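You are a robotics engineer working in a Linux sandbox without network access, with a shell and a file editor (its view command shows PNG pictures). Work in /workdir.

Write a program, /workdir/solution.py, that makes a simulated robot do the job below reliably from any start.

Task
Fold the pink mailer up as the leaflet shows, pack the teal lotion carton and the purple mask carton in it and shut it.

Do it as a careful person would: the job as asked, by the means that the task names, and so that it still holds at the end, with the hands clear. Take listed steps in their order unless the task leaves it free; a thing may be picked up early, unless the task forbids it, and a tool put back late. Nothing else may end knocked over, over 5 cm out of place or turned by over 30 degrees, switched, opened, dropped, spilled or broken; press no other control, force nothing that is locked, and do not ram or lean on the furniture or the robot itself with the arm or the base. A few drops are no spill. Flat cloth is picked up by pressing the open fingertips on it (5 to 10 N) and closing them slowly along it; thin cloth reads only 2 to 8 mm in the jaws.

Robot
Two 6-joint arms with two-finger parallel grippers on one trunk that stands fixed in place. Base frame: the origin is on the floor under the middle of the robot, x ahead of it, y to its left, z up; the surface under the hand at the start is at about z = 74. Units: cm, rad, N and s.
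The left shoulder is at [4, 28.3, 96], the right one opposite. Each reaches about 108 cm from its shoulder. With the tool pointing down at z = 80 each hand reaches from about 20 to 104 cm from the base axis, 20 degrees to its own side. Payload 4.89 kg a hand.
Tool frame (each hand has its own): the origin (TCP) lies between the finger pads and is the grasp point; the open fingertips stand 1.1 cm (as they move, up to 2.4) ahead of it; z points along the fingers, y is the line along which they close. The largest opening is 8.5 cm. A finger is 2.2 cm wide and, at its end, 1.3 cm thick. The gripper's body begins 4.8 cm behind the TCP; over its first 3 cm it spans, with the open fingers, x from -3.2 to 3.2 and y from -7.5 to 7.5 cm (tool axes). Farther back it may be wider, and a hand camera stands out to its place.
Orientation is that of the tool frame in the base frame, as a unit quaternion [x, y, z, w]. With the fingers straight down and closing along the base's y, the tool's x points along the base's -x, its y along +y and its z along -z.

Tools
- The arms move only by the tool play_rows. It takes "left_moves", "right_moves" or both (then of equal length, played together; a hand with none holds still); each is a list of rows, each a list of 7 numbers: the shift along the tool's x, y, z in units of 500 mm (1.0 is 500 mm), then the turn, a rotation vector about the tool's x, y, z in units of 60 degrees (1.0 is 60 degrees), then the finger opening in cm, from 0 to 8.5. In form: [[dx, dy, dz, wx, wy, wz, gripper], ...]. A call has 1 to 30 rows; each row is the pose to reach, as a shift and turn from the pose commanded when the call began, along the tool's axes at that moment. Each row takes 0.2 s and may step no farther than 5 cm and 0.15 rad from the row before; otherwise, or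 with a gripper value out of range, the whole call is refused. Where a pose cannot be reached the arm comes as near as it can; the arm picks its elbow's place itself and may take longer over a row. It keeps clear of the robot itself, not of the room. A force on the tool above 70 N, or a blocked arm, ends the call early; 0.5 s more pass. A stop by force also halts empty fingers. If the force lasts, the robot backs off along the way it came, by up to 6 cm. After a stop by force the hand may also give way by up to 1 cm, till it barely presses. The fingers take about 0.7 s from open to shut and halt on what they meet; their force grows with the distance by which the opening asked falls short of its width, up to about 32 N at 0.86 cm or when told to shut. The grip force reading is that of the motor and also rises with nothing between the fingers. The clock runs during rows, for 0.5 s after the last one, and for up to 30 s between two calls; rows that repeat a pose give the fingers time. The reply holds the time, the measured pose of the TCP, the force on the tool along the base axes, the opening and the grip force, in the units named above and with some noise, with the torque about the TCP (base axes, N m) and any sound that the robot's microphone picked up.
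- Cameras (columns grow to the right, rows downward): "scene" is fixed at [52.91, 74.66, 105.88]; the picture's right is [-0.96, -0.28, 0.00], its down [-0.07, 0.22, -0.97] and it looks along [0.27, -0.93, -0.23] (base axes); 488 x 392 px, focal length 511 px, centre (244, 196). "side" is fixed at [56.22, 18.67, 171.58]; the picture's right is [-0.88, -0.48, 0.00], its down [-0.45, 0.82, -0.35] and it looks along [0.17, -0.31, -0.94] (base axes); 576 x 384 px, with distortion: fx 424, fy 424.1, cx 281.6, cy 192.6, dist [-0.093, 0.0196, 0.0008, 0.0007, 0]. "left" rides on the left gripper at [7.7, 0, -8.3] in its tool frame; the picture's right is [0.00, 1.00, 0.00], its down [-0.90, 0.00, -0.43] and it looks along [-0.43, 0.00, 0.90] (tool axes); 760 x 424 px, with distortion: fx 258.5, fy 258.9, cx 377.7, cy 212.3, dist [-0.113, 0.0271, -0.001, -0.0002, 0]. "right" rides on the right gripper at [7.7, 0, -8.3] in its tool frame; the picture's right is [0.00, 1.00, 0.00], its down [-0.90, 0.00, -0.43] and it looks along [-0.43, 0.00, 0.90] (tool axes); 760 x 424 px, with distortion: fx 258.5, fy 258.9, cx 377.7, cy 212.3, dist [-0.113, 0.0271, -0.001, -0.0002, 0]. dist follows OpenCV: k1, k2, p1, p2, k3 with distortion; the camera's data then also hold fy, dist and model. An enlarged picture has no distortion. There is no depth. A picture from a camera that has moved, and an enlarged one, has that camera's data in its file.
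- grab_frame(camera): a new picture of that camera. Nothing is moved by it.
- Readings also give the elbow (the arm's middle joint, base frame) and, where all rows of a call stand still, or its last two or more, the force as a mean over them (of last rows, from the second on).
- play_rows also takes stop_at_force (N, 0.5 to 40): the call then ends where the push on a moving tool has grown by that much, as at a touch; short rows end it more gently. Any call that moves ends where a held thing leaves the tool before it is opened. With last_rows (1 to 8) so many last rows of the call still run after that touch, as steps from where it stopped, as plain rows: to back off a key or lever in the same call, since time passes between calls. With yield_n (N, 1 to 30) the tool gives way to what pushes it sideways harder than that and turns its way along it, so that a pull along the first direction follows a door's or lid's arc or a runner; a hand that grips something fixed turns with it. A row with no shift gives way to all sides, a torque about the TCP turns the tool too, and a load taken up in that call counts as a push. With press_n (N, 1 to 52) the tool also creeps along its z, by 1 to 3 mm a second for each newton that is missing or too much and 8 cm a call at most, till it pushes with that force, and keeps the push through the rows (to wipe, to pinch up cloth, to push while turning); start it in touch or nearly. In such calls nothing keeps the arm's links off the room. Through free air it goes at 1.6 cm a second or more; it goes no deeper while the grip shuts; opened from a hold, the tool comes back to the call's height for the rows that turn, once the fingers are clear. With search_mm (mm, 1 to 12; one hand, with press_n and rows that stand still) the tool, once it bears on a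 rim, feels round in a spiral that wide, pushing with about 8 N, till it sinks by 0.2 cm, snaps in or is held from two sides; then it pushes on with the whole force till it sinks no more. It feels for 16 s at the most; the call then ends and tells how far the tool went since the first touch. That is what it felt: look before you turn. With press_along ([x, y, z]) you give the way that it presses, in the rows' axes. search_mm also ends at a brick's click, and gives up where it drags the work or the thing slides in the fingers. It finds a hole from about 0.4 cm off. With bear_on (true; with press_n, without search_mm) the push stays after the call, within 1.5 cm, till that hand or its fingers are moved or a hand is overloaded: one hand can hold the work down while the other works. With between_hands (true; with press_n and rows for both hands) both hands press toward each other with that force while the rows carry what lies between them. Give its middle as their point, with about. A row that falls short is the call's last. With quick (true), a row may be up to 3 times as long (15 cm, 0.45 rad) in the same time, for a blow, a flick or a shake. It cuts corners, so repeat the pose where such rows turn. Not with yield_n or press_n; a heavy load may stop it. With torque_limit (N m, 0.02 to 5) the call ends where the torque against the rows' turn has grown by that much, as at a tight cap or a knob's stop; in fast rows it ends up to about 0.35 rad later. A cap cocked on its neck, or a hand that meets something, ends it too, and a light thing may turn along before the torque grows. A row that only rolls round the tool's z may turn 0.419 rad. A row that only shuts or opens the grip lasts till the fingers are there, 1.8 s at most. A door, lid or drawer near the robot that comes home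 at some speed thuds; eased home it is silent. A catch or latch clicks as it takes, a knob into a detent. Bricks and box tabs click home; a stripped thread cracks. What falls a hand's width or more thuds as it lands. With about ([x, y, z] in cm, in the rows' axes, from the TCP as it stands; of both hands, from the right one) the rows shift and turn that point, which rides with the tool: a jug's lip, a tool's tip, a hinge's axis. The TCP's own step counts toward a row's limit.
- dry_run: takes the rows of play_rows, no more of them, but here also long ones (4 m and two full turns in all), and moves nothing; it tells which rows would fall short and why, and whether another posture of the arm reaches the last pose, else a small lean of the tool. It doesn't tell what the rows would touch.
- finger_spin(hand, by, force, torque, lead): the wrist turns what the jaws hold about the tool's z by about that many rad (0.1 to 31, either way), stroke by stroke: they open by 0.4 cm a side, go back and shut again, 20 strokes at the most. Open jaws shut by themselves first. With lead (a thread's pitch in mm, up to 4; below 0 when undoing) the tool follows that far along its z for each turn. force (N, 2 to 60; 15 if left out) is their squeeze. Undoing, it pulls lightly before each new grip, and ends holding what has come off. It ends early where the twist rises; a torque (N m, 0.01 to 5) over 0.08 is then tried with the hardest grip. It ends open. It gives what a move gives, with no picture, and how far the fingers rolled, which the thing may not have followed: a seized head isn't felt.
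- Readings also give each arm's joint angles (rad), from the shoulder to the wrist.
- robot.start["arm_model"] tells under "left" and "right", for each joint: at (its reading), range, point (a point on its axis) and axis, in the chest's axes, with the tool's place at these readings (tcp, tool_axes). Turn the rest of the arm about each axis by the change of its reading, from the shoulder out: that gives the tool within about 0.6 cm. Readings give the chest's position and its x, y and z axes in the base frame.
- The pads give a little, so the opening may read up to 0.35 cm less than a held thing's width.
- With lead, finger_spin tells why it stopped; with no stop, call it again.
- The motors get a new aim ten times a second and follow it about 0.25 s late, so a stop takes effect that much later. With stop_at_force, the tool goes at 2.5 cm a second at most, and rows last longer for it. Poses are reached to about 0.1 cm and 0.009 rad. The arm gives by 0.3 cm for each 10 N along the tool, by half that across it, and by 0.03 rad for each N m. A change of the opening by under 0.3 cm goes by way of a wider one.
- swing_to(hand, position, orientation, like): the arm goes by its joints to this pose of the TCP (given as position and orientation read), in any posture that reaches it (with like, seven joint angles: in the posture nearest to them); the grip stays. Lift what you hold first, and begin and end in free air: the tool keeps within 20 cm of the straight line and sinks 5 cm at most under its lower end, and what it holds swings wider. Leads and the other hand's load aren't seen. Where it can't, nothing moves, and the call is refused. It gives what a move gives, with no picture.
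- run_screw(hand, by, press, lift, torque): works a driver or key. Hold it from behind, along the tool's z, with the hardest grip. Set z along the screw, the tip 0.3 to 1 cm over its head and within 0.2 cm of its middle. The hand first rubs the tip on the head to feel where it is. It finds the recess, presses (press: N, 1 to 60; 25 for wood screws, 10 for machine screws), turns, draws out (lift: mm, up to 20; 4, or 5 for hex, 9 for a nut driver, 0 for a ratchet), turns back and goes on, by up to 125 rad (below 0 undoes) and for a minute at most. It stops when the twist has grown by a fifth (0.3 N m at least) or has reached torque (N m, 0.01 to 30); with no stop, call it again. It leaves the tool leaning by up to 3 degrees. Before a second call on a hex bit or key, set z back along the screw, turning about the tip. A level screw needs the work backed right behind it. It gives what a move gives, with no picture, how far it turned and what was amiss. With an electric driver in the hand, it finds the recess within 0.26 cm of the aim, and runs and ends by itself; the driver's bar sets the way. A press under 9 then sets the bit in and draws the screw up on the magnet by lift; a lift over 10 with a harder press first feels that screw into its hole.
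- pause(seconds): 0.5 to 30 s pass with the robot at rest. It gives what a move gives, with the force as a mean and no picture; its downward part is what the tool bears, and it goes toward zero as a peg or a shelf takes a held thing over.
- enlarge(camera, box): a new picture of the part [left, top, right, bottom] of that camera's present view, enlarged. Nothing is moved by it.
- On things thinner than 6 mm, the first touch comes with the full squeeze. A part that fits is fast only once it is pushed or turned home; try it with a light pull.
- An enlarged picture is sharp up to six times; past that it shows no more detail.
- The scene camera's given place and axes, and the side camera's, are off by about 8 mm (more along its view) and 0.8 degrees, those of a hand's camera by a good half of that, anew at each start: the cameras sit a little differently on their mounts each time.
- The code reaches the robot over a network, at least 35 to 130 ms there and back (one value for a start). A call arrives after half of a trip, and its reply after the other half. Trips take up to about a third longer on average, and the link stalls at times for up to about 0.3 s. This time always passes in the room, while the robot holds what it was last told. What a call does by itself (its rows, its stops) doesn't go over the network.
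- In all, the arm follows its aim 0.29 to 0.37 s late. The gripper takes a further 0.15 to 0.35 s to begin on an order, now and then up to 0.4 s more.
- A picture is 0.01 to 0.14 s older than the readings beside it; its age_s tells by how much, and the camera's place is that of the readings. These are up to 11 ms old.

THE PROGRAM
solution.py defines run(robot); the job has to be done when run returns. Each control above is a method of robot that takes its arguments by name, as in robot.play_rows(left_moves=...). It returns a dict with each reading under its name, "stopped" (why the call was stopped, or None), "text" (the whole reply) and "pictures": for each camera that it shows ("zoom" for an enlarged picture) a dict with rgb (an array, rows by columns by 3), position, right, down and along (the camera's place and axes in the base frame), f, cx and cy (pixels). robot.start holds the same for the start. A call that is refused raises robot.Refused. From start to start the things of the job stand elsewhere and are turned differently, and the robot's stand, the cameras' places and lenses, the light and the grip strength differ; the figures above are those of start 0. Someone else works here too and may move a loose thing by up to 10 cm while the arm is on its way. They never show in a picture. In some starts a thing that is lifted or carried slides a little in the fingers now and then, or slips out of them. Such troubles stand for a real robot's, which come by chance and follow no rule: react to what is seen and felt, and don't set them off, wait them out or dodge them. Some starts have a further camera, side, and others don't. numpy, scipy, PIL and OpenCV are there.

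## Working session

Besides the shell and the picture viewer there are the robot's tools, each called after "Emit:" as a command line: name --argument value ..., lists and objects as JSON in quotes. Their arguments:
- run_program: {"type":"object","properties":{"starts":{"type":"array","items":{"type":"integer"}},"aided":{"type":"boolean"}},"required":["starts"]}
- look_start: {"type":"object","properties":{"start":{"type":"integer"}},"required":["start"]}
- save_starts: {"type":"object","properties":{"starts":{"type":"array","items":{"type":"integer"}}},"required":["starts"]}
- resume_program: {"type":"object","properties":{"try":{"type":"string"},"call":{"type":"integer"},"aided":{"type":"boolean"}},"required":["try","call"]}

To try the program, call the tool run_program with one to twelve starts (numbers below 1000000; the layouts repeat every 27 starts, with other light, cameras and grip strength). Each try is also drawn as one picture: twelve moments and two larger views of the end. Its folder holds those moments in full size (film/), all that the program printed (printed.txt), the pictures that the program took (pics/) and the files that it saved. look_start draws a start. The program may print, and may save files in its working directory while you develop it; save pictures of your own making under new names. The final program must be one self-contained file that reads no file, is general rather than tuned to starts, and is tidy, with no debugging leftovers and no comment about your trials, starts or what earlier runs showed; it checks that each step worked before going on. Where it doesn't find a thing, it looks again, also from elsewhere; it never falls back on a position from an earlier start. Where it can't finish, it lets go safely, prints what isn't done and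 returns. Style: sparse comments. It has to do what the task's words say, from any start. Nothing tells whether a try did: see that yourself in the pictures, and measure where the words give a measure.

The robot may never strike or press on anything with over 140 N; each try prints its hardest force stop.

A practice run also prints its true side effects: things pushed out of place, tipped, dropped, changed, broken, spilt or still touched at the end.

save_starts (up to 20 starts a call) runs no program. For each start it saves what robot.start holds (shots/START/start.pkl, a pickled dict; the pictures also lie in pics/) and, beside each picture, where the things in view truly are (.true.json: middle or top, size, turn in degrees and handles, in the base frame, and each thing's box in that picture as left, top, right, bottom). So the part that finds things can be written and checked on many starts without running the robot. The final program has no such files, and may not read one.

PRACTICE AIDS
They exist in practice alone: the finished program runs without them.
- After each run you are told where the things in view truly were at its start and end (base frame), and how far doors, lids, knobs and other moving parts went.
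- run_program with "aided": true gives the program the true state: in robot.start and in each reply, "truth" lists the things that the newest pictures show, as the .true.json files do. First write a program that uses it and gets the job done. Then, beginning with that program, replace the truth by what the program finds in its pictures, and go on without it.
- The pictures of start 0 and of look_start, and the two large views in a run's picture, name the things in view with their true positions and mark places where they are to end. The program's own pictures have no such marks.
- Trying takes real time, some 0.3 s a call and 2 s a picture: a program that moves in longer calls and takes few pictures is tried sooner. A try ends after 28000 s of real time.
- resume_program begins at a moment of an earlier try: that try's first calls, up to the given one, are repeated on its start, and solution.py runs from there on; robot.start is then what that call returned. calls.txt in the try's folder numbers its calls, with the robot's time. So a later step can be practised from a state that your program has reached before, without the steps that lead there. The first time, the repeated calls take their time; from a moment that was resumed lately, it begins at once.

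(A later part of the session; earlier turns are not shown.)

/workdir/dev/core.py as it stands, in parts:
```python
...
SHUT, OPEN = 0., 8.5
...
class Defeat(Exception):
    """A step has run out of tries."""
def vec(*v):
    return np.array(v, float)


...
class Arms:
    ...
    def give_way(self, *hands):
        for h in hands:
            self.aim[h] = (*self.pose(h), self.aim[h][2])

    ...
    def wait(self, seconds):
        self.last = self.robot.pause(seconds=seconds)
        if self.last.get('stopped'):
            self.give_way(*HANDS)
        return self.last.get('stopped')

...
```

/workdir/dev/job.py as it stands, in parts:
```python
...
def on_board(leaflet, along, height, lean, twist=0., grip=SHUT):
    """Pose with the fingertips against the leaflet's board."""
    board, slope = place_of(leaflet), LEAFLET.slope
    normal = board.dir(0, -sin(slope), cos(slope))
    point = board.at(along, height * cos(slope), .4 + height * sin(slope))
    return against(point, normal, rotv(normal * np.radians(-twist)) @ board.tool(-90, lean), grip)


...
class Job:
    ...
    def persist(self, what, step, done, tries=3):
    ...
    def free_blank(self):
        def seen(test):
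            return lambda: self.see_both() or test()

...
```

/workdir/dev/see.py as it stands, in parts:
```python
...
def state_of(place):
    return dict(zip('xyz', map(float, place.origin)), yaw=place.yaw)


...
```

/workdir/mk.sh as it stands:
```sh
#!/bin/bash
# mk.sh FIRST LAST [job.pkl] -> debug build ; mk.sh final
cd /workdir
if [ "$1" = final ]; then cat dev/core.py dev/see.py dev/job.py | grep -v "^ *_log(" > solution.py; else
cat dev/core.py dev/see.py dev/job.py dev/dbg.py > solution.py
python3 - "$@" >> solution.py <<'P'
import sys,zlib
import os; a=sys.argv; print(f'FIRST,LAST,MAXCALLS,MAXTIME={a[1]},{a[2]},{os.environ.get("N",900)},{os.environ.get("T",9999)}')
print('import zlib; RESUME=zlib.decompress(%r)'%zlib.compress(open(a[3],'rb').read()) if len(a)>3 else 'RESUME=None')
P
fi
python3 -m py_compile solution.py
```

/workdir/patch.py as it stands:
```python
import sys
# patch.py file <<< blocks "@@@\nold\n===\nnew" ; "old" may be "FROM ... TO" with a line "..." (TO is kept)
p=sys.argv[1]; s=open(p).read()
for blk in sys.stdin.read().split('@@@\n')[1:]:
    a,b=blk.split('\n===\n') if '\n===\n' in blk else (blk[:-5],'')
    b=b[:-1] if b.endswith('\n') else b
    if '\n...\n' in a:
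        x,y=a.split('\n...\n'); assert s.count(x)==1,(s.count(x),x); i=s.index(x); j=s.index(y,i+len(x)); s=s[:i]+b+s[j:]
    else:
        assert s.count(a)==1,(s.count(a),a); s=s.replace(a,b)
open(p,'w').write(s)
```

View /workdir/m.png

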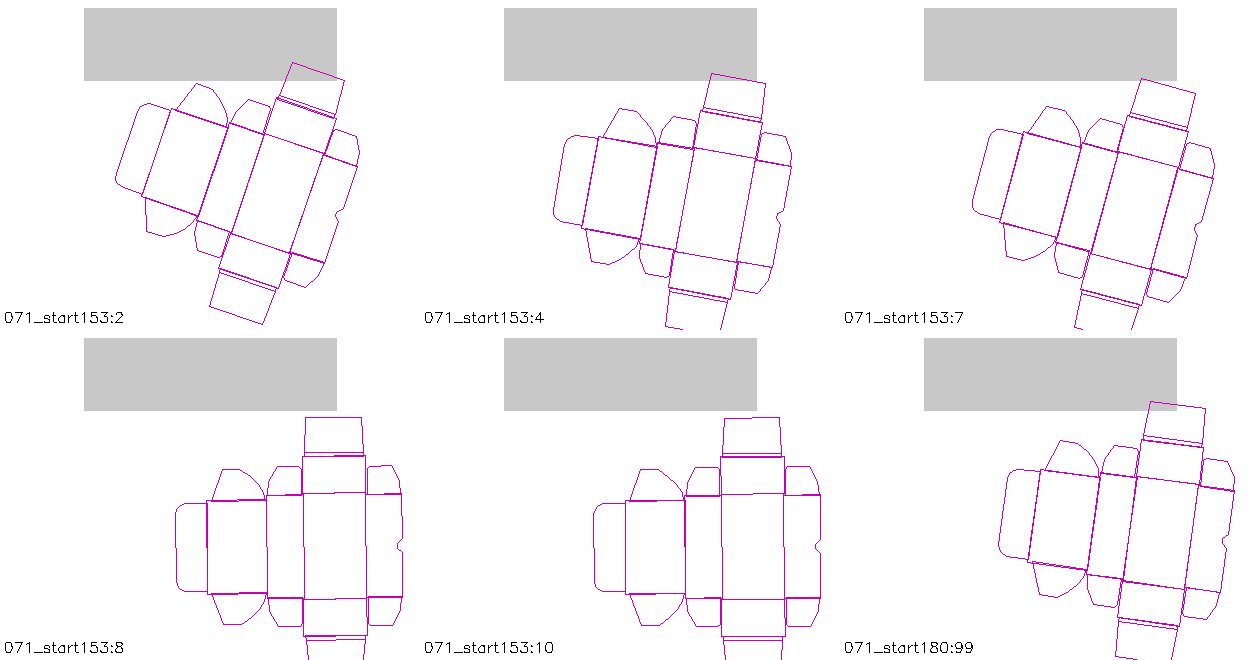

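```bash
cd /workdir; cp dev/job.py dev/job_v71.py; cp dev/core.py dev/core_v71.py; grep -n "catch(" dev/job.py dev/dbg.py | cut -c1-170
python3 patch.py dev/job.py <<'E'
@@@
    def catch(self, beyond=-.5):
===
    def catch(self, beyond=-1.5):
@@@
        for nearer in np.arange(least, 15, 1.2):
            for twist, height in ((23, 2.6), (0, 1)):
                pose, by = on_board(self.leaflet, along, height, 0, twist * side, OPEN), vec(-nearer, 0, 0)
===
        for lean, nearer in [(lean, nearer) for lean in (0, 22) for nearer in np.arange(least, 15, 1.2)]:
            for twist, height in ((23, 2.6), (0, 1)):
                pose, by = on_board(self.leaflet, along, height, lean, twist * side, OPEN), vec(-nearer, 0, 0)
@@@
        pressed, press = hard and self.grasp.origin[0] > self.edge + 1, np.interp(self.strength, [38, 56], [46, 26])
===
        pressed, press = hard and self.grasp.origin[0] > self.edge + 1, np.interp(self.strength, [38, 56], [46 - 3 * min(self.jolts, 3), 26])
@@@
                if hard and (jammed or not twist) and arms.wait(6):
                    break
===
                if hard and (jammed or not twist) and (stopped := arms.wait(6)):
                    break
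@@@
        slack = max(-arms.force(hand) @ way, 0) / 16 * way
===
        self.jolts = self.jolts + 1 if stopped else 0
        slack = max(-arms.force(hand) @ way, 0) / 16 * way
@@@
        self.top, self.cartons, self.strength, self.speed, self.seen = 74., {}, 56, np.zeros(3), 0.
===
        self.top, self.cartons, self.strength, self.jolts, self.speed, self.seen = 74., {}, 56, 0, np.zeros(3), 0.
@@@
        along, depths, force = self.catch()[0], [], 0
===
        along, depths, force, gained = self.catch()[0], [], 0, self.arms.last['time']
@@@
            depths.append(depth)
            if len(depths) > 8 and min(depths[-6:]) > min(depths[1:-6]) - .3:
                break
===
            if depth < min(depths[1:], default=99) - .15:
                gained = self.arms.last['time']
            depths.append(depth)
            if self.arms.last['time'] > gained + 450:
                break
@@@
        if stuck:
            raise Defeat("the blank is stuck fast in the leaflet's stand")
===
        if stuck:
            raise Defeat("the blank is stuck fast in the leaflet's stand")

@@@
        if not self.catch():
            return
        try:
            self.persist('free the blank from the leaflet', self.pull_free, seen(lambda: not self.catch(.3)), 4)
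===
        if not self.catch(-.5):
            return
        try:
            self.persist('free the blank from the leaflet', self.pull_free, seen(lambda: not self.catch(-.5)), 5)
@@@
            if self.catch(.6):
                self.free_blank()
===
            if self.catch(-.5 if self.jolts else .6):
                self.free_blank()
@@@
        self.mailer.update(state_of(way[done]))
===
        self.jolts = int(bool(stopped))
        self.mailer.update(state_of(way[done]))
E
python3 patch.py dev/core.py <<'E'
@@@
        self.give_way(*ways)
    def run(self, ways, **options):
===
        self.give_way(*ways)

    def run(self, ways, **options):
E
python3 --version; sed -n '/^    def pinch/,$p' dev/job.py
```

```text
dev/job.py:369:    def catch(self, beyond=-.5):
dev/job.py:383:        return place_of(self.leaflet).at(self.catch()[0], 0, 0)
dev/job.py:446:            _log('  NOTE draw', self.wall, self.catch() and round(self.shortfall(), 1), self.speed[:2])
dev/job.py:447:            if not self.catch() or self.shortfall() < 0:
dev/job.py:551:        catch, seated, limit = self.catch_point(), arms.aim[holder], np.clip(self.catch()[1] + 5.5, 7, 8.5 if hard else 10)
dev/job.py:598:        return self.strain(np.clip(self.catch()[0], -15.5, 15.5), way, turns, hard)
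dev/job.py:607:        if not self.catch():
dev/job.py:609:        along, depths, force = self.catch()[0], [], 0
dev/job.py:618:            _log('  NOTE held', HAND[side], 't', round(self.arms.last['time']), self.grasp.origin[:2].round(), self.crease().local(self.grasp.origin)[:2].r
dev/job.py:619:            if not self.catch():
dev/job.py:621:            along, depth = self.catch()
dev/job.py:626:        stuck = self.catch()
dev/job.py:636:        room = 30 if self.catch() else -y[np.abs(x) < LEAFLET.width / 2 + 3].max(initial=-30) - 3.5
dev/job.py:670:        if not self.catch():
dev/job.py:673:            self.persist('free the blank from the leaflet', self.pull_free, seen(lambda: not self.catch(.3)), 4)
dev/job.py:745:            if self.catch(.6):
dev/dbg.py:50:_wrap('see_leaflet',lambda s,r,a,dt:_log('  LEAF',r,_Q,s.leaflet and _mstr(s.leaflet),s.catch() and np.round(s.catch(),1))); _wrap('see_mailer',_m); _wrap('
Python 3.13.15
    def pinch(self, hand):
        if not .1 < self.arms.grip(hand, SHUT) < .7:
            raise Trouble('the card is not between the fingers')

    def hold_front(self, side, slack=3., height=2.8, opening=4.5):
        """The hand opposite the working side pinches the front wall and presses the box down."""
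        box = self.put_in_place()
        arms, frame, hand = self.arms, box.on(side), HAND[-side]
        pose = (*tip(frame.at(-2.7, -5.15, height), frame.tool(180, 30, -90), 4.5)[:2], opening)
        pose = swung(pose, box.at(0, -5.15, .12), box.dir(1, 0, 0), slack)
        lean = frame.dir(0, -6.1 * cos(min(self.mailer['front'] + slack, 90)), 0)
        arms.go(hand, shifted(backed(pose, 10), frame.dir(0, -1, 0)), shifted(backed(pose, 5), lean), step=2.5)
        arms.ease(hand, shifted(backed(pose, 2), lean), pose)
        self.pinch(hand)
        arms.bear(hand, 14)
        return self.confirm(HAND[side]).on(side)

    def hold_top(self, side):
        """Two fingertips press on a side wall's outer edge, clear of the lid."""
        arms, frame, hand = self.arms, self.put_in_place().on(side), HAND[side]
        pose = tip(frame.at(9.45, -1.2, 6.2), frame.tool(0, 18, 90), 5)
        arms.go(hand, shifted(pose, frame.dir(4, 0, 8)), shifted(pose, .8 * UP), step=2.5, settle=1)
        arms.bear(hand, 20)
        return self.confirm(HAND[-side]).on(-side)

    def lift_off(self, hand):
        pose = self.arms.aim[hand]
        self.arms.go(hand, shifted(pose, .8 * UP), shifted(pose, 2 * UP), shifted(backed(pose, 6), 8 * UP))

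    def let_go(self, hand, opening=4.5, back=9):
        self.arms.grip(hand, opening)
        self.arms.go(hand, backed(self.arms.aim[hand], back), step=2.5)

    # Folding

    def fold_wall(self, wall):
        """Lift the near wall where it overhangs the table and crease it well past upright."""
        arms, side = self.arms, -1 if self.mailer['y'] > 0 else 1
        pusher, holder = HAND[side], HAND[-side]
        length, x, low, overlap, turn = (21.45, -4.5, 56, 2.4, 180) if wall == 'back' else (6.05, -6.3, 35, 1.8, 0)
        frame = Place(place_of(self.mailer).origin, self.mailer['yaw'] - turn, side)
        hold = against(frame.at(-13.4, 2.3, CARD), UP, frame.tool(180, 56, 90))
        arms.go(holder, shifted(hold, 10 * UP), shifted(hold, 1 * UP), settle=1)
        arms.bear(holder, 22)
        frame = Place(self.confirm(pusher).origin, self.mailer['yaw'] - turn, side)

        def push(angle, radius):
            normal = frame.dir(0, -sin(angle), -cos(angle))
            point = frame.at(x, -5.15 - radius * cos(angle), .12 + radius * sin(angle)) + normal * .12
            return against(point, normal, frame.tool(-90, np.interp(angle, [35, 80, 95, 150], [35, low, low, 35])))

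        far = length - overlap + .9
        under = shifted(push(0, far), -(1.45 * overlap + 1.2) * UP)
        before = shifted(under, frame.dir(0, -3.5, 0))
        arms.go(pusher, shifted(before, 14 * UP), before, settle=1)
        arms.ease(pusher, under, short=1.2)
        arms.go(pusher, *[push(a, far) for a in (0, 15, 30, 45, 60, 75, 85)], *[push(a, 4.4) for a in range(90, 140, 8)], step=1.4)
        arms.go(pusher, push(165, 4.4), step=.4)
        arms.wait(10)
        arms.go(pusher, *[push(a, 4.4) for a in np.linspace(165, 70, 6)], backed(push(70, 4.4), 6), step=1.2)
        self.lift_off(holder)

    def raise_wall(self, wall):
        def fold():
            if wall == 'front':
                self.put_in_place(.7, 4)
            elif not self.mailer.get(wall):
                self.bring_to_edge()
            self.fold_wall(wall)

        def upright():
            ears = {f'{h} {wall} ear': -12 for h in HANDS}
            self.locate(*[{wall: a, **ears} for a in (88, 70, 45)], {wall: 0, **dict.fromkeys(ears, 0)})
            return self.mailer[wall] > 80

        self.persist(f'fold the {wall} wall up', fold, upright)

    def fold_ears(self, frame):
        arms, hand = self.arms, HAND[frame.side]

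        def push(end, angle):
            toward, lean, roll, radius, z = (-20, 12, 0, 3.2, 2.4) if end < 0 else (
                np.interp(angle, [45, 75, 110, 145], v) for v in
                ([0, -25, -55, -75], [48, 37, 26, 24], [90, 62, 25, 0], [3.9, 3.7, 3.2, 3.2], [1.9, 2.2, 2.4, 2.4]))
            normal = frame.dir(sin(angle), end * cos(angle), 0)
            point = frame.at(8.49 + radius * cos(angle), end * (5.3 - radius * sin(angle)), z) + normal * .12
            return against(point, normal, frame.tool(toward, lean, roll))

        for end in (1, -1):
            start = shifted(push(end, -30), frame.dir(0, 2 * end, 0))
            way_in = [frame.dir(10, -6, 7), frame.dir(6, 0, 1)] if end > 0 else [7 * UP]
            for rise in (0, .5, 1):
                arms.go(hand, *[shifted(start, by) for by in way_in], start, step=2.5)
                jammed = arms.touch(hand, *[shifted(push(end, a), rise * UP) for a in np.linspace(-30, 158, 13)], newtons=15, step=.8)
                if not jammed:
                    arms.wait(5)
                    arms.go(hand, *[push(end, a) for a in (140, 120, 100, 80)], step=.45)
                arms.shift(hand, frame.dir(2.3 if end > 0 else 1.5, 0, 0))
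                arms.go(hand, shifted(arms.aim[hand], frame.dir(0, -2, 7) if end > 0 else frame.dir(2, 0, 7)), step=2.5)
                if not jammed:
                    break
            else:
                raise Trouble('an ear is jammed')

    def turn_ears_in(self, side):
        def fold():
            self.fold_ears(self.hold_front(side))
            self.let_go(HAND[-side])

        def folded():
            self.locate(*[on_side(side, {'front ear': a, 'back ear': b}) for a in (85, 20) for b in (85, 20)])
            return min(self.mailer[f'{HAND[side]} {wall} ear'] for wall in ('front', 'back')) > 60

        self.persist(f'fold the {HAND[side]} ears in', fold, folded)

    def right_back_wall(self, frame):
        """Push the lid from behind until the back wall stands upright."""
        arms, hand = self.arms, HAND[frame.side]

        def push(angle):
            normal = frame.dir(0, sin(angle), -cos(angle))
            return against(frame.at(10.8, 5.15 + 11 * cos(angle), 11 * sin(angle)) + normal * .12, normal, frame.tool(0, 50, 90))

        outside = frame.dir(5, 0, 2)
        arms.go(hand, shifted(push(58), outside), push(58), *[push(a) for a in (70, 80, 90, 96)], step=2.5, settle=1)
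        arms.go(hand, push(80), shifted(push(80), outside), step=2.5)

    def nudge_ears(self, frame):
        """An ear that has sprung out would jam the rising wall."""
        arms, hand = self.arms, HAND[frame.side]
        for y, z in ((-1.8, 7), (1.8, 0)):
            outside, inside = (against(frame.at(x, y, 2), frame.dir(1, 0, 0), frame.tool(-50, 28)) for x in (11, 7.9))
            arms.go(hand, shifted(outside, frame.dir(z / 3, 0, z)), outside, step=2.5)
            arms.go(hand, inside, step=.8, settle=2)
            arms.go(hand, shifted(inside, frame.dir(1.6, 0, 0)), step=.3)
        arms.go(hand, outside, shifted(outside, frame.dir(4, -2, 4)))

    def roll_side(self, frame):
        """Raise the side wall, roll its inner wall over and press the tab into its slot."""
        arms, hand, holder = self.arms, HAND[frame.side], HAND[-frame.side]

        def lead(x, z, lean, grip):
            """Pose with the tip of the finger nearer the box at (x, z)."""
            R = rotv(np.cross(UP, frame.dir(1, 0, 0)) * np.radians(lean)) @ frame.tool(-90, 10)
            return tip(frame.at(x, -.6, z) + frame.dir(cos(lean), 0, -sin(lean)) * (grip / 2 + .375), R, grip)

        def raising(angle):
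            lean, grip = np.interp(angle, [20, 90], [45, 28]), np.interp(angle, [45, 90], [0, 5.5])
            return lead(8.82 + 10.2 * cos(angle) + .5 * sin(angle), 10.2 * sin(angle) - .3 * cos(angle) - .3, lean, grip)

        def tucking(angle):
            lean, first = np.interp(angle, [0, 90, 135, 170], [28, 22, 12, 0]), min(angle, 90)
            gap = .12 + .375 * abs(cos(angle + lean))
            x = 8.82 - .68 * sin(first) - 4.1 * sin(angle) + gap * cos(angle)
            z = 6.22 + .68 * cos(first) + 4.1 * cos(angle) + gap * sin(angle)
            return lead(x, z + np.interp(angle, [150, 180], [-.3, .5]), lean, 5.5 if angle < 70 else min(5.5, (9.05 - x) / cos(lean) - .375))

        def lift():
            """Tilt the box so that a finger gets under the flat wall, and stand the wall up."""
            level = (*arms.pose(holder), SHUT)
            pivot = frame.at(-8.9 if self.mailer.get(holder + ' outer') else -21.5, 0, 0)
            tilt = np.degrees(5.6 / np.linalg.norm(frame.at(21.6, 0, 0) - pivot))
            half, full = (swung(level, pivot, np.cross(frame.dir(1, 0, 0), UP), a) for a in (tilt / 2, tilt))
            under = lead(19.4, 2.1, 45, SHUT)
            outside = shifted(under, frame.dir(5.5, 0, 0))
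            arms.go(hand, shifted(outside, 8 * UP), outside)
            arms.go(holder, half, full, step=.6, settle=1)
            arms.go(hand, under, step=1.5)
            arms.go(holder, half, level, step=.6)
            arms.bear(holder, 16)
            arms.go(hand, *[raising(a) for a in range(20, 91, 10)], step=1.2)

        outer, parts = self.mailer.get(hand + ' outer', 0), ((15, 30, 45), (60, 75, 90), (105, 120, 135))
        if outer > 25 and self.mailer[hand + ' top'] > 20:
            astride, parts = lead(4.5 + 6.1 * cos(outer), 4.5 + 6.1 * sin(outer), 45, 8), ((75, 90), parts[-1])
            arms.go(hand, shifted(astride, frame.dir(5, 0, 5)), astride, step=2)
        else:
            lift()
        for part in parts:
            arms.go(hand, *[tucking(a) for a in part], step=.5, settle=2)
        for rise in (0, .7, 1.4):
            for part in ((145, 155), (165, 172), (180,)):
                arms.go(hand, *[shifted(tucking(a), rise * UP) for a in part], step=.5, settle=2)
            if arms.grip(hand, .4) < 1.4:
                break
            arms.go(hand, *[shifted(tucking(a), (rise + .7) * UP) for a in (165, 150, 135)], step=.5, settle=2)
        else:
            raise Trouble('the inner wall has not rolled in')
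        arms.shift(hand, -1.5 * UP, step=.3, settle=2)
        arms.grip(hand, 3)
        arms.shift(hand, 6.5 * UP, step=2)

    def press_home(self, frame):
        arms, hand = self.arms, HAND[frame.side]
        pose = tip(frame.at(8.45, -.6, 6.4), frame.tool(-90, 10))
        arms.go(hand, shifted(pose, 2 * UP), settle=3)
        arms.go(hand, shifted(pose, -.85 * UP), step=.4, settle=3)
        arms.go(hand, shifted(pose, 1 * UP), shifted(pose, 7 * UP), step=1.5)

    def lock_side(self, side):
        def roll():
            frame = self.hold_front(side)
            if self.mailer.get(HAND[side] + ' outer', 0) < 25:
                if not self.mailer.get(HAND[-side] + ' outer'):
                    self.right_back_wall(frame)
                self.nudge_ears(frame)
            self.roll_side(frame)
            self.let_go(HAND[-side])
            self.press_home(frame)

        def locked():
            others = [(0, 0, 0), (40, 0, 0), (15, 70, 0), (52, 52, 45), (75, 50, 50)]
            self.locate(on_side(side, ROLLED), *[on_side(side, dict(zip(ROLLED, angles))) for angles in others])
            return self.mailer[HAND[side] + ' inner'] == ROLLED['inner'] and self.mailer[HAND[side] + ' outer'] > 85

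        self.persist(f'lock the {HAND[side]} side wall', roll, locked)

    def fold_wing(self, frame):
        arms, hand = self.arms, HAND[frame.side]

        def push(angle, radius=4.3):
            normal = frame.dir(sin(angle), cos(angle), 0)
            point = frame.at(7.7 + radius * cos(angle), np.interp(angle, [100, 170], [4.8, 5.6]) - radius * sin(angle), 11.6) + normal * .12
            toward, lean, roll = (np.interp(angle, [0, 20, 60, 100, 150], v) for v in
                                  ([0, 0, -25, -60, -85], [50, 46, 34, 26, 28], [90, 90, 60, 25, 0]))
            return against(point, normal, frame.tool(toward, lean, roll))

        start = shifted(push(0), frame.dir(0, 2.6, 0))
        outside = shifted(start, frame.dir(5, 0, 2))
        arms.go(hand, shifted(outside, frame.dir(3, -4, 4)), outside, start, step=2.5)
        for part in np.linspace(0, 180, 18).reshape(6, 3):
            arms.go(hand, *[push(a) for a in part], step=.8)
        arms.wait(4)
        out = shifted(push(85), frame.dir(2, 0, 0))
        arms.go(hand, *[push(a) for a in (160, 140, 120, 100, 85)], out, shifted(out, frame.dir(4, -3, 5)), step=1.2)

    def turn_wing_in(self, side):
        name = HAND[side] + ' wing'

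        def fold():
            self.fold_wing(self.hold_front(side, -1.5, 3.9, 2.8))
            self.let_go(HAND[-side], 2.5)

        self.persist(f'fold the {name} in', fold, lambda: self.locate(*[{name: a} for a in (96, 60, 25, 0)]) and self.mailer[name] > 84)

    def lid_angle(self):
        return self.mailer['back'] + self.mailer.get('lid', 0) - 90

    def fold_flap(self, frame):
        arms, hand = self.arms, HAND[frame.side]

        def hold(lid, lean, grip=SHUT):
            y, z = flap_crease(lid) + 2.2 * vec(-sin(lean), cos(lean))
            return (*tip(frame.at(1.5, y, z), frame.tool(-90, lean, 90), 7)[:2], grip)

        lid = max(self.lid_angle(), 0)
        lean = np.clip(lid + self.mailer.get('flap', 0), 0, 75)
        pinch = hold(lid, lean, 7)
        arms.go(hand, shifted(backed(pinch, 8), frame.dir(8, -4, 0)), backed(pinch, 6), step=2.5)
        arms.ease(hand, pinch)
        self.pinch(hand)
        way = [hold(lid + (-13 - lid) * t, lean + (81 - lean) * t) for t in np.linspace(0, 1, 13)]
        arms.go(hand, *way, step=1.5, turn=.1)
        arms.wait(8)
        arms.go(hand, hold(-8, 45), turn=.1)
        self.let_go(hand, 5)

    def shut_lid(self, frame):
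        arms, hand = self.arms, HAND[frame.side]

        def jaws(lid, flap=None, lean=0.):
            """One fingertip on the lid behind the flap's crease, the other on the flap or wide open."""
            crease, below, grip = flap_crease(lid), np.interp(lid, [0, 40], [1.3, 2.4]), OPEN
            back = crease + below * vec(sin(lid), -cos(lid)) + .12 * vec(cos(lid), sin(lid))
            if flap is not None:
                a = lid + flap
                span = back - crease - vec(.12 * cos(a) - 3.4 * sin(a), .12 * sin(a) + 3.4 * cos(a))
                lean, grip = np.degrees(np.arctan2(span[1], span[0])), np.linalg.norm(span)
            y, z = back - grip / 2 * vec(cos(lean), sin(lean))
            return tip(frame.at(0, y, z - np.interp(lid, [20, 50], [0, .45])), frame.tool(-90, lean, 90), grip)

        first = min(self.lid_angle() - 8, 45)
        above = shifted(jaws(first, lean=12), 7.5 * UP)
        arms.go(hand, shifted(above, frame.dir(8, -7, 2)), shifted(above, frame.dir(0, -4, 1)), above, step=2.5)
        arms.ease(hand, jaws(first))
        arms.go(hand, *[jaws(first + (50 - first) * t, lean=-14 * t ** .5) for t in np.linspace(0, 1, 7)], step=.8)
        for part in ((40, 52, 64, 75), (90, 100, 110)):
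            arms.go(hand, *[jaws(50, a) for a in part], step=.5, turn=.07, settle=1)
        arms.go(hand, jaws(55, 110), jaws(60, 110), jaws(65, 108), step=.5, turn=.07, settle=1)
        arms.go(hand, jaws(66, lean=20), *[jaws(a, lean=10) for a in (72, 80, 86, 91)], step=.5, turn=.07)
        arms.wait(10)
        arms.go(hand, shifted(arms.aim[hand], 2 * UP), step=1)
        arms.shift(hand, 12 * UP)

    def right_front_wall(self, frame):
        """The tuck flap spreads the front wall on its way in; push it back against the flap."""
        arms, hand = self.arms, HAND[frame.side]
        outside, home = (against(frame.at(0, y, 4.2), frame.dir(0, -1, 0), frame.tool(-90, 30)) for y in (-8.5, -5.1))
        arms.go(hand, shifted(outside, 7 * UP), outside, step=2.5)
        arms.touch(hand, home, newtons=12, step=.5)
        arms.wait(2)
        arms.go(hand, outside, shifted(outside, 9 * UP), step=1.5)

    def close(self):
        def shut():
            side = -1 if self.mailer['y'] > 0 else 1
            frame = self.hold_top(-side)
            if self.mailer.get('flap', 0) < 30:
                self.fold_flap(frame)
                self.glance(side, *LIDS[1:])
            if self.mailer['flap'] < 30:
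                raise Trouble('the tuck flap is not folded')
            self.shut_lid(frame)
            self.glance(side, *LIDS)
            if self.mailer['lid'] > 75:
                self.right_front_wall(frame)
            self.lift_off(HAND[-side])

        self.persist('shut the lid', shut, lambda: self.locate(*LIDS) and self.mailer['lid'] > 75)

    def steps(self):
        yield 'find the things', self.survey
        for wall in ('back', 'front'):
            yield f'fold the {wall} wall up', lambda: self.raise_wall(wall)
        for side in (1, -1):
            yield f'fold the {HAND[side]} ears in', lambda: self.turn_ears_in(side)
        for side in (-1, 1):
            yield f'lock the {HAND[side]} side wall', lambda: self.lock_side(side)
        for carton in (TEAL, PURPLE):
            yield f'pack the {carton.name}', lambda: self.pack(carton)
        for side in (1, -1):
            yield f'fold the {HAND[side]} wing in', lambda: self.turn_wing_in(side)
        yield 'shut the lid', self.close


def run(robot):
    job = Job(robot)
    steps = job.steps()
    for what, step in steps:
        try:
            step()
        except (Trouble, Defeat, robot.Refused) as trouble:
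            print(f'Stopped: {trouble}. Not done: ' + ', '.join([what] + [later for later, _ in steps]) + '.')
            job.retreat()
            return
    print('The mailer is folded, packed and shut.')
```

```bash
cd /workdir; N=2500 T=2200 ./mk.sh 0 11 && timeout 200 python3 t25.py 2>&1 | tail -5
```

```text
  NOTE held right t 57 [ 49. -11.] [3.8 0. ] skew 0 [-0.7 28. ] str 56
  NOTE hard
   strain -4.7 [1.   0.07 0.  ] [10. 10. 10. 10. 10. 10. 10. 10. 10. 10. 10. 10.]
6 SystemExit() 127.20000000000002
ears ok
```

Emit:
run_program --starts '[217,218,219,224,226,227,231,232,235,240,241,242]' --aided true

```text
start 217: the program ran to its end; ended at 763 s after 348 calls; force stops 0; side effects: none; picture: runs/072_start217/film.png
truly, at the start (base frame, cm): pink mailer middle [78.8, 0.6, 74.1], turned 119.0 degrees; teal lotion carton middle [71.6, 27.0, 74.9], turned 145.0 degrees; pink mailer inside top [78.4, 0.4, 74.3], turned 119.0 degrees; purple mask carton middle [78.7, -25.8, 74.9], turned 180.0 degrees; pink mailer right inner wall middle [69.8, 16.9, 74.1], turned to -0.0 degrees (shut 90.0, open 0.0); pink mailer right wall top middle [71.4, 14.0, 74.1], turned to -0.0 degrees (shut 90.0, open 0.0); pink mailer right outer wall middle [73.0, 11.0, 74.1], turned to -0.0 degrees (shut 90.0, open 0.0); pink mailer left lid wing middle [69.4, -15.9, 74.1], turned to 0.0 degrees (shut 90.0, open 0.0); pink mailer right back ear middle [66.5, 6.1, 74.1], turned to 0.0 degrees (shut 90.0, open 0.0); pink mailer right front ear middle [80.6, 13.9, 74.1], turned to -0.0 degrees (shut 90.0, open 0.0); pink mailer right lid wing middle [59.8, 1.5, 74.1], turned to 0.0 degrees (shut 90.0, open 0.0); pink mailer left back ear middle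 [76.9, -12.7, 74.1], turned to 0.0 degrees (shut 90.0, open 0.0); pink mailer tuck flap middle [57.8, -10.9, 74.1], turned to -0.0 degrees (shut 90.0, open 0.0); pink mailer lid middle [64.6, -7.2, 74.1], turned to -0.0 degrees (shut 90.0, open 0.0); clamp bar middle [78.0, 44.8, 75.4], turned 0.0 degrees; teal colour bowl middle [70.3, -53.0, 76.6], turned 20.0 degrees
truly, at the end (base frame, cm): pink mailer middle [68.7, 0.2, 74.1], turned -95.0 degrees; teal lotion carton middle [69.1, 0.3, 75.2], turned 175.0 degrees; pink mailer inside top [69.1, 0.2, 74.3], turned -95.0 degrees; purple mask carton middle [68.4, 0.0, 77.0], turned -97.0 degrees; pink mailer right wall top middle [68.0, -8.3, 80.2], turned to 94.5 degrees (shut 90.0, open 0.0); pink mailer left wall top middle [69.5, 8.7, 80.2], turned to 94.1 degrees (shut 90.0, open 0.0); pink mailer right front ear middle [65.1, -8.0, 77.0], turned to 89.5 degrees (shut 90.0, open 0.0); pink mailer left front ear middle [66.6, 9.0, 77.0], turned to 89.5 degrees (shut 90.0, open 0.0); pink mailer right outer wall middle [67.9, -8.6, 77.2], turned to 89.6 degrees (shut 90.0, open 0.0); pink mailer right inner wall middle [68.0, -7.9, 77.2], turned to 84.8 degrees (shut 90.0, open 0.0); pink mailer left outer wall middle [69.5, 9.0, 77.2], turned to 89.6 degrees (shut 90.0, open 0.0); pink mailer right lid wing middle [68.3, -7.1, 77.8], turned to 99.7 degrees (shut 90.0, open 0.0); pink mailer left inner wall middle [69.4, 8.3, 77.2], turned to 85.2 degrees (shut 90.0, open 0.0); pink mailer left lid wing middle [69.6, 7.6, 77.8], turned to 97.5 degrees (shut 90.0, open 0.0); pink mailer right back ear middle [70.8, -8.5, 77.0], turned to 89.5 degrees (shut 90.0, open 0.0); pink mailer left back ear middle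 [72.3, 8.5, 77.0], turned to 89.4 degrees (shut 90.0, open 0.0)
truly, parts that move: pink mailer right inner wall turns from 90 (shut) to 0 (open) degrees: -0 at the start, -0 to 110.1 on the way, 84.8 at the end; pink mailer right wall top turns from 90 (shut) to 0 (open) degrees: -0 at the start, -0.2 to 99.2 on the way, 94.5 at the end; pink mailer right outer wall turns from 90 (shut) to 0 (open) degrees: -0 at the start, -0.2 to 90.4 on the way, 89.6 at the end; pink mailer left lid wing turns from 90 (shut) to 0 (open) degrees: 0 at the start, 0 to 168.7 on the way, 97.5 at the end; pink mailer right back ear turns from 90 (shut) to 0 (open) degrees: 0 at the start, -36.1 to 152.6 on the way, 89.5 at the end; pink mailer right front ear turns from 90 (shut) to 0 (open) degrees: -0 at the start, -24.3 to 156.4 on the way, 89.5 at the end; pink mailer right lid wing turns from 90 (shut) to 0 (open) degrees: 0 at the start, 0 to 171.3 on the way, 99.7 at the end; pink mailer left back ear turns from 90 (shut) to 0 (open) degrees: 0 at the start, -36.1 to 150.9 on the way, 89.4 at the end
The mailer is folded, packed and shut.

start 218: the program ran to its end; ended at 658 s after 311 calls; force stops 0; side effects: none; picture: runs/072_start218/film.png
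truly, at the start (base frame, cm): pink mailer middle [88.3, -7.7, 74.1], turned 72.0 degrees; teal lotion carton middle [95.0, 20.2, 74.9], turned 107.0 degrees; pink mailer inside top [87.9, -7.6, 74.3], turned 72.0 degrees; purple mask carton middle [71.5, -33.9, 74.9], turned 90.0 degrees; pink mailer left inner wall middle [82.6, -25.4, 74.1], turned to -0.0 degrees (shut 90.0, open 0.0); pink mailer left wall top middle [83.6, -22.2, 74.1], turned to -0.0 degrees (shut 90.0, open 0.0); teal colour bowl middle [75.3, -53.0, 76.6], turned 20.0 degrees; pink mailer left back ear middle [77.3, -15.4, 74.1], turned to 0.0 degrees (shut 90.0, open 0.0); pink mailer left lid wing middle [69.8, -12.2, 74.1], turned to 0.0 degrees (shut 90.0, open 0.0); pink mailer left outer wall middle [84.6, -19.0, 74.1], turned to -0.0 degrees (shut 90.0, open 0.0); pink mailer right lid wing middle [75.9, 6.8, 74.1], turned to 0.0 degrees (shut 90.0, open 0.0); pink mailer left front ear middle [92.7, -20.4, 74.1], turned to -0.0 degrees (shut 90.0, open 0.0); clamp bar middle [83.0, 44.8, 75.4], turned 0.0 degrees; pink mailer lid middle [72.8, -2.7, 74.1], turned to -0.0 degrees (shut 90.0, open 0.0); pink mailer back wall middle [80.5, -5.2, 74.1], turned to -0.0 degrees (shut 90.0, open 0.0); pink colour bowl middle [92.3, -54.0, 76.6], turned -20.0 degrees
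truly, at the end (base frame, cm): pink mailer middle [76.3, 1.8, 74.1], turned -110.0 degrees; teal lotion carton middle [76.9, 1.9, 75.2], turned 160.0 degrees; pink mailer inside top [76.7, 1.7, 74.3], turned -110.0 degrees; purple mask carton middle [76.0, 1.6, 77.0], turned -109.0 degrees; pink mailer right lid wing middle [78.3, -9.5, 85.2], turned to 0.2 degrees (shut 90.0, open 0.0); pink mailer right wall top middle [73.4, -6.2, 80.2], turned to 93.7 degrees (shut 90.0, open 0.0); pink mailer left wall top middle [79.2, 9.8, 80.2], turned to 94.3 degrees (shut 90.0, open 0.0); pink mailer left front ear middle [76.3, 10.9, 77.2], turned to 89.4 degrees (shut 90.0, open 0.0); pink mailer left lid wing middle [85.2, 9.1, 85.2], turned to -0.5 degrees (shut 90.0, open 0.0); pink mailer tuck flap middle [82.1, -0.3, 92.9], turned to 0.4 degrees (shut 90.0, open 0.0); pink mailer right outer wall middle [73.2, -6.5, 77.2], turned to 89.5 degrees (shut 90.0, open 0.0); pink mailer right front ear middle [70.5, -5.1, 77.2], turned to 89.4 degrees (shut 90.0, open 0.0); pink mailer left outer wall middle [79.3, 10.1, 77.2], turned to 89.5 degrees (shut 90.0, open 0.0); pink mailer right inner wall middle [73.5, -5.8, 77.2], turned to 85.6 degrees (shut 90.0, open 0.0); pink mailer right back ear middle [76.3, -7.3, 77.2], turned to 89.4 degrees (shut 90.0, open 0.0); pink mailer left inner wall middle [79.1, 9.4, 77.2], turned to 85.0 degrees (shut 90.0, open 0.0)
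truly, parts that move: pink mailer left inner wall turns from 90 (shut) to 0 (open) degrees: -0 at the start, -0 to 105.3 on the way, 85 at the end; pink mailer left wall top turns from 90 (shut) to 0 (open) degrees: -0 at the start, -0.3 to 98.3 on the way, 94.3 at the end; pink mailer left back ear turns from 90 (shut) to 0 (open) degrees: 0 at the start, -27.8 to 149.3 on the way, 89.4 at the end; pink mailer left lid wing turns from 90 (shut) to 0 (open) degrees: 0 at the start, -0.5 to 10 on the way, -0.5 at the end; pink mailer left outer wall turns from 90 (shut) to 0 (open) degrees: -0 at the start, -0.1 to 90.4 on the way, 89.5 at the end; pink mailer right lid wing turns from 90 (shut) to 0 (open) degrees: 0 at the start, 0 to 0.2 on the way, 0.2 at the end; pink mailer left front ear turns from 90 (shut) to 0 (open) degrees: -0 at the start, -27.9 to 162.4 on the way, 89.4 at the end; pink mailer lid turns from 90 (shut) to 0 (open) degrees: -0 at the start, -0.1 to 7.8 on the way, 0.8 at the end
pack the teal lotion carton: the teal lotion carton is not in the fingers
pack the teal lotion carton: the teal lotion carton does not go in
carry the mailer into place: a move was stopped: out of reach
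carry the mailer into place: a move was stopped: out of reach
carry the mailer into place: a move was stopped: out of reach
carry the mailer into place: a move was stopped: out of reach
Stopped: could not carry the mailer into place. Not done: fold the right wing in, fold the left wing in, shut the lid.

start 219: the program ran to its end; ended at 753 s after 343 calls; force stops 0; side effects: none; picture: runs/072_start219/film.png
truly, at the start (base frame, cm): pink mailer middle [86.9, 15.5, 74.1], turned 74.0 degrees; teal lotion carton middle [72.1, 38.1, 74.9], turned -160.0 degrees; pink mailer inside top [86.5, 15.6, 74.3], turned 74.0 degrees; purple mask carton middle [99.7, -15.4, 74.9], turned 142.0 degrees; pink mailer right lid wing middle [74.0, 29.6, 74.1], turned to 0.0 degrees (shut 90.0, open 0.0); pink mailer tuck flap middle [63.9, 22.2, 74.1], turned to -0.0 degrees (shut 90.0, open 0.0); pink mailer lid middle [71.3, 20.0, 74.1], turned to -0.0 degrees (shut 90.0, open 0.0); pink mailer right back ear middle [82.1, 28.1, 74.1], turned to 0.0 degrees (shut 90.0, open 0.0); pink mailer left inner wall middle [81.7, -2.3, 74.1], turned to -0.0 degrees (shut 90.0, open 0.0); pink mailer back wall middle [79.0, 17.8, 74.1], turned to -0.0 degrees (shut 90.0, open 0.0); pink mailer left lid wing middle [68.5, 10.5, 74.1], turned to 0.0 degrees (shut 90.0, open 0.0); pink mailer left wall top middle [82.6, 0.8, 74.1], turned to -0.0 degrees (shut 90.0, open 0.0); pink mailer left back ear middle [76.2, 7.4, 74.1], turned to 0.0 degrees (shut 90.0, open 0.0); clamp bar middle [83.0, 54.8, 75.4], turned 0.0 degrees; teal colour bowl middle [75.3, -43.0, 76.6], turned 20.0 degrees; pink mailer right outer wall middle [90.2, 26.9, 74.1], turned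 to -0.0 degrees (shut 90.0, open 0.0)
truly, at the end (base frame, cm): pink mailer middle [73.0, 2.0, 74.1], turned -93.0 degrees; teal lotion carton middle [73.5, 2.3, 75.2], turned 177.0 degrees; pink mailer inside top [73.4, 2.0, 74.3], turned -93.0 degrees; purple mask carton middle [72.8, 1.7, 77.0], turned -94.0 degrees; pink mailer right wall top middle [72.6, -6.5, 80.2], turned to 94.1 degrees (shut 90.0, open 0.0); pink mailer left wall top middle [73.4, 10.5, 80.2], turned to 94.1 degrees (shut 90.0, open 0.0); pink mailer right front ear middle [69.7, -6.4, 77.1], turned to 89.5 degrees (shut 90.0, open 0.0); pink mailer left front ear middle [70.5, 10.6, 77.1], turned to 89.4 degrees (shut 90.0, open 0.0); pink mailer right outer wall middle [72.6, -6.8, 77.2], turned to 89.6 degrees (shut 90.0, open 0.0); pink mailer left outer wall middle [73.5, 10.8, 77.2], turned to 89.6 degrees (shut 90.0, open 0.0); pink mailer right inner wall middle [72.6, -6.1, 77.2], turned to 85.2 degrees (shut 90.0, open 0.0); pink mailer right lid wing middle [72.8, -5.5, 77.8], turned to 95.9 degrees (shut 90.0, open 0.0); pink mailer left inner wall middle [73.4, 10.1, 77.2], turned to 85.2 degrees (shut 90.0, open 0.0); pink mailer left lid wing middle [73.5, 9.3, 77.8], turned to 98.8 degrees (shut 90.0, open 0.0); pink mailer right back ear middle [75.4, -6.6, 77.0], turned to 89.5 degrees (shut 90.0, open 0.0); pink mailer left back ear middle [76.3, 10.4, 77.0], turned to 89.5 degrees (shut 90.0, open 0.0)
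truly, parts that move: pink mailer right lid wing turns from 90 (shut) to 0 (open) degrees: 0 at the start, 0 to 166.9 on the way, 95.9 at the end; pink mailer tuck flap turns from 90 (shut) to 0 (open) degrees: -0 at the start, -0.5 to 112.2 on the way, 88.2 at the end; pink mailer lid turns from 90 (shut) to 0 (open) degrees: -0 at the start, -4.2 to 91.4 on the way, 91.3 at the end; pink mailer right back ear turns from 90 (shut) to 0 (open) degrees: 0 at the start, -32 to 151.9 on the way, 89.5 at the end; pink mailer left inner wall turns from 90 (shut) to 0 (open) degrees: -0 at the start, -0 to 110.4 on the way, 85.2 at the end; pink mailer back wall turns from 90 (shut) to 0 (open) degrees: -0 at the start, -0 to 149.3 on the way, 91.2 at the end; pink mailer left lid wing turns from 90 (shut) to 0 (open) degrees: 0 at the start, 0 to 170.2 on the way, 98.8 at the end; pink mailer left wall top turns from 90 (shut) to 0 (open) degrees: -0 at the start, -0.2 to 98.9 on the way, 94.1 at the end
The mailer is folded, packed and shut.

start 224: the program ran to its end; ended at 836 s after 384 calls; force stops 0; side effects: none; picture: runs/072_start224/film.png
truly, at the start (base frame, cm): pink mailer middle [70.5, -0.9, 74.1], turned -53.0 degrees; teal lotion carton middle [70.9, 20.4, 74.9], turned -97.0 degrees; pink mailer inside top [70.8, -0.7, 74.3], turned -53.0 degrees; purple mask carton middle [75.8, -33.1, 74.9], turned -32.0 degrees; pink mailer left inner wall middle [59.2, 13.9, 74.1], turned to -0.0 degrees (shut 90.0, open 0.0); pink mailer left wall top middle [61.2, 11.3, 74.1], turned to -0.0 degrees (shut 90.0, open 0.0); pink mailer left outer wall middle [63.2, 8.6, 74.1], turned to -0.0 degrees (shut 90.0, open 0.0); pink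 mailer left front ear middle [57.5, 2.8, 74.1], turned to -0.0 degrees (shut 90.0, open 0.0); pink mailer left back ear middle [70.3, 12.5, 74.1], turned to 0.0 degrees (shut 90.0, open 0.0); pink mailer right front ear middle [70.6, -14.3, 74.1], turned to -0.0 degrees (shut 90.0, open 0.0); pink mailer front wall middle [64.0, -5.8, 74.1], turned to 0.0 degrees (shut 90.0, open 0.0); teal colour bowl middle [65.3, -48.0, 76.6], turned 20.0 degrees; pink mailer left lid wing middle [77.4, 16.8, 74.1], turned to 0.0 degrees (shut 90.0, open 0.0); pink mailer back wall middle [77.0, 4.1, 74.1], turned to -0.0 degrees (shut 90.0, open 0.0); pink mailer right outer wall middle [77.7, -10.4, 74.1], turned to -0.0 degrees (shut 90.0, open 0.0); pink mailer right wall top middle [79.7, -13.1, 74.1], turned to -0.0 degrees (shut 90.0, open 0.0)
truly, at the end (base frame, cm): pink mailer middle [63.4, -0.5, 74.1], turned -88.0 degrees; teal lotion carton middle [63.8, -0.2, 75.2], turned -178.0 degrees; pink mailer inside top [63.8, -0.5, 74.3], turned -88.0 degrees; purple mask carton middle [63.0, -0.9, 77.0], turned 92.0 degrees; pink mailer right wall top middle [63.8, -9.0, 80.2], turned to 93.5 degrees (shut 90.0, open 0.0); pink mailer left wall top middle [63.0, 8.0, 80.2], turned to 93.8 degrees (shut 90.0, open 0.0); pink mailer right front ear middle [60.9, -9.2, 77.0], turned to 89.5 degrees (shut 90.0, open 0.0); pink mailer left front ear middle [60.2, 7.8, 77.0], turned to 89.9 degrees (shut 90.0, open 0.0); pink mailer right outer wall middle [63.8, -9.4, 77.2], turned to 89.6 degrees (shut 90.0, open 0.0); pink mailer left outer wall middle [63.0, 8.3, 77.2], turned to 89.6 degrees (shut 90.0, open 0.0); pink mailer right inner wall middle [63.8, -8.7, 77.2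], turned to 85.8 degrees (shut 90.0, open 0.0); pink mailer right lid wing middle [64.1, -7.9, 77.8], turned to 98.7 degrees (shut 90.0, open 0.0); pink mailer left inner wall middle [63.1, 7.6, 77.2], turned to 85.5 degrees (shut 90.0, open 0.0); pink mailer left lid wing middle [63.4, 6.8, 77.8], turned to 98.5 degrees (shut 90.0, open 0.0); pink mailer left back ear middle [66.0, 8.1, 77.1], turned to 89.4 degrees (shut 90.0, open 0.0); pink mailer right back ear middle [66.7, -8.9, 77.1], turned to 89.4 degrees (shut 90.0, open 0.0)
truly, parts that move: pink mailer left inner wall turns from 90 (shut) to 0 (open) degrees: -0 at the start, -0 to 108.3 on the way, 85.5 at the end; pink mailer left wall top turns from 90 (shut) to 0 (open) degrees: -0 at the start, -0.3 to 97.7 on the way, 93.8 at the end; pink mailer left outer wall turns from 90 (shut) to 0 (open) degrees: -0 at the start, -0.1 to 90.5 on the way, 89.6 at the end; pink mailer left front ear turns from 90 (shut) to 0 (open) degrees: -0 at the start, -29.6 to 161.1 on the way, 89.9 at the end; pink mailer left back ear turns from 90 (shut) to 0 (open) degrees: 0 at the start, -25.2 to 148.1 on the way, 89.4 at the end; pink mailer right front ear turns from 90 (shut) to 0 (open) degrees: -0 at the start, -29.6 to 156.7 on the way, 89.5 at the end; pink mailer front wall turns from 90 (shut) to 0 (open) degrees: 0 at the start, 0 to 149 on the way, 91.2 at the end; pink mailer left lid wing turns from 90 (shut) to 0 (open) degrees: 0 at the start, 0 to 170.2 on the way, 98.5 at the end
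move the teal lotion carton aside: the teal lotion carton is not in the fingers
The mailer is folded, packed and shut.

start 226: the program ran to its end; ended at 827 s after 389 calls; force stops 0; side effects: none; picture: runs/072_start226/film.png
truly, at the start (base frame, cm): pink mailer middle [79.3, -3.9, 74.1], turned -122.0 degrees; teal lotion carton middle [74.7, 21.2, 74.9], turned 100.0 degrees; pink mailer inside top [79.6, -4.1, 74.3], turned -122.0 degrees; purple mask carton middle [89.3, -35.1, 74.9], turned -132.0 degrees; pink mailer left front ear middle [78.1, 9.5, 74.1], turned to -0.0 degrees (shut 90.0, open 0.0); pink mailer front wall middle [72.3, 0.5, 74.1], turned to 0.0 degrees (shut 90.0, open 0.0); pink mailer right inner wall middle [69.5, -19.6, 74.1], turned to -0.0 degrees (shut 90.0, open 0.0); pink mailer right wall top middle [71.2, -16.8, 74.1], turned to -0.0 degrees (shut 90.0, open 0.0); teal colour bowl middle [70.3, -53.0, 76.6], turned 20.0 degrees; pink mailer left outer wall middle [85.6, 6.2, 74.1], turned to -0.0 degrees (shut 90.0, open 0.0); pink mailer right front ear middle [66.8, -8.7, 74.1], turned to -0.0 degrees (shut 90.0, open 0.0); pink mailer left wall top middle [87.4, 9.1, 74.1], turned to -0.0 degrees (shut 90.0, open 0.0); pink mailer right outer wall middle [73.0, -14.0, 74.1], turned to -0.0 degrees (shut 90.0, open 0.0); pink mailer left inner wall middle [89.1, 11.9, 74.1], turned to -0.0 degrees (shut 90.0, open 0.0); pink mailer right back ear middle [80.4, -17.2, 74.1], turned to 0.0 degrees (shut 90.0, open 0.0)
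truly, at the end (base frame, cm): pink mailer middle [68.0, -0.4, 74.1], turned -85.0 degrees; teal lotion carton middle [68.4, -0.3, 75.2], turned -175.0 degrees; pink mailer inside top [68.4, -0.3, 74.3], turned -85.0 degrees; purple mask carton middle [68.0, -0.7, 77.0], turned -85.0 degrees; pink mailer left wall top middle [67.2, 8.1, 80.2], turned to 94.3 degrees (shut 90.0, open 0.0); pink mailer right wall top middle [68.8, -8.9, 80.2], turned to 94.2 degrees (shut 90.0, open 0.0); pink mailer right front ear middle [65.9, -9.1, 77.0], turned to 89.5 degrees (shut 90.0, open 0.0); pink mailer left front ear middle [64.4, 7.8, 77.0], turned to 89.5 degrees (shut 90.0, open 0.0); pink mailer left outer wall middle [67.2, 8.4, 77.2], turned to 89.6 degrees (shut 90.0, open 0.0); pink mailer right outer wall middle [68.8, -9.2, 77.2], turned to 89.6 degrees (shut 90.0, open 0.0); pink mailer left inner wall middle [67.2, 7.7, 77.2], turned to 85.1 degrees (shut 90.0, open 0.0); pink mailer right inner wall middle [68.7, -8.5, 77.2], turned to 85.1 degrees (shut 90.0, open 0.0); pink mailer left lid wing middle [67.6, 7.0, 77.8], turned to 98.6 degrees (shut 90.0, open 0.0); pink mailer right lid wing middle [68.9, -7.6, 77.8], turned to 100.1 degrees (shut 90.0, open 0.0); pink mailer left back ear middle [70.1, 8.4, 77.1], turned to 89.4 degrees (shut 90.0, open 0.0); pink mailer right back ear middle [71.7, -8.6, 77.1], turned to 89.4 degrees (shut 90.0, open 0.0)
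truly, parts that move: pink mailer left front ear turns from 90 (shut) to 0 (open) degrees: -0 at the start, -22.6 to 157.6 on the way, 89.5 at the end; pink mailer front wall turns from 90 (shut) to 0 (open) degrees: 0 at the start, 0 to 146.3 on the way, 90.7 at the end; pink mailer right inner wall turns from 90 (shut) to 0 (open) degrees: -0 at the start, -0 to 101.1 on the way, 85.1 at the end; pink mailer right wall top turns from 90 (shut) to 0 (open) degrees: -0 at the start, -0.1 to 98.6 on the way, 94.2 at the end; pink mailer left outer wall turns from 90 (shut) to 0 (open) degrees: -0 at the start, -0.2 to 90.5 on the way, 89.6 at the end; pink mailer right front ear turns from 90 (shut) to 0 (open) degrees: -0 at the start, -22.6 to 156.8 on the way, 89.5 at the end; pink mailer left wall top turns from 90 (shut) to 0 (open) degrees: -0 at the start, -0.2 to 98.6 on the way, 94.3 at the end; pink mailer right outer wall turns from 90 (shut) to 0 (open) degrees: -0 at the start, -0.4 to 90.4 on the way, 89.6 at the end
The mailer is folded, packed and shut.

start 227: the program ran to its end; ended at 761 s after 331 calls; force stops 0; side effects: none; picture: runs/072_start227/film.png
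truly, at the start (base frame, cm): pink mailer middle [71.7, 9.3, 74.1], turned 155.0 degrees; teal lotion carton middle [83.5, 25.0, 74.9], turned 135.0 degrees; pink mailer inside top [71.6, 8.9, 74.3], turned 155.0 degrees; purple mask carton middle [80.7, -28.1, 74.9], turned -23.0 degrees; pink mailer right inner wall middle [54.9, 17.0, 74.1], turned to -0.0 degrees (shut 90.0, open 0.0); pink mailer right wall top middle [57.9, 15.7, 74.1], turned to -0.0 degrees (shut 90.0, open 0.0); pink mailer right outer wall middle [60.9, 14.2, 74.1], turned to -0.0 degrees (shut 90.0, open 0.0); pink mailer right front ear middle [65.4, 21.1, 74.1], turned to -0.0 degrees (shut 90.0, open 0.0); pink mailer right back ear middle [58.6, 6.4, 74.1], turned to 0.0 degrees (shut 90.0, open 0.0); pink mailer tuck flap middle [61.7, -12.5, 74.1], turned to -0.0 degrees (shut 90.0, open 0.0); pink mailer left lid wing middle [74.0, -9.7, 74.1], turned to 0.0 degrees (shut 90.0, open 0.0); pink mailer front wall middle [75.2, 16.7, 74.1], turned to 0.0 degrees (shut 90.0, open 0.0); pink mailer right lid wing middle [55.9, -1.3, 74.1], turned to 0.0 degrees (shut 90.0, open 0.0); pink mailer lid middle [64.9, -5.5, 74.1], turned to -0.0 degrees (shut 90.0, open 0.0); pink mailer back wall middle [68.3, 1.8, 74.1], turned to -0.0 degrees (shut 90.0, open 0.0); teal colour bowl middle [65.3, -53.0, 76.6], turned 20.0 degrees
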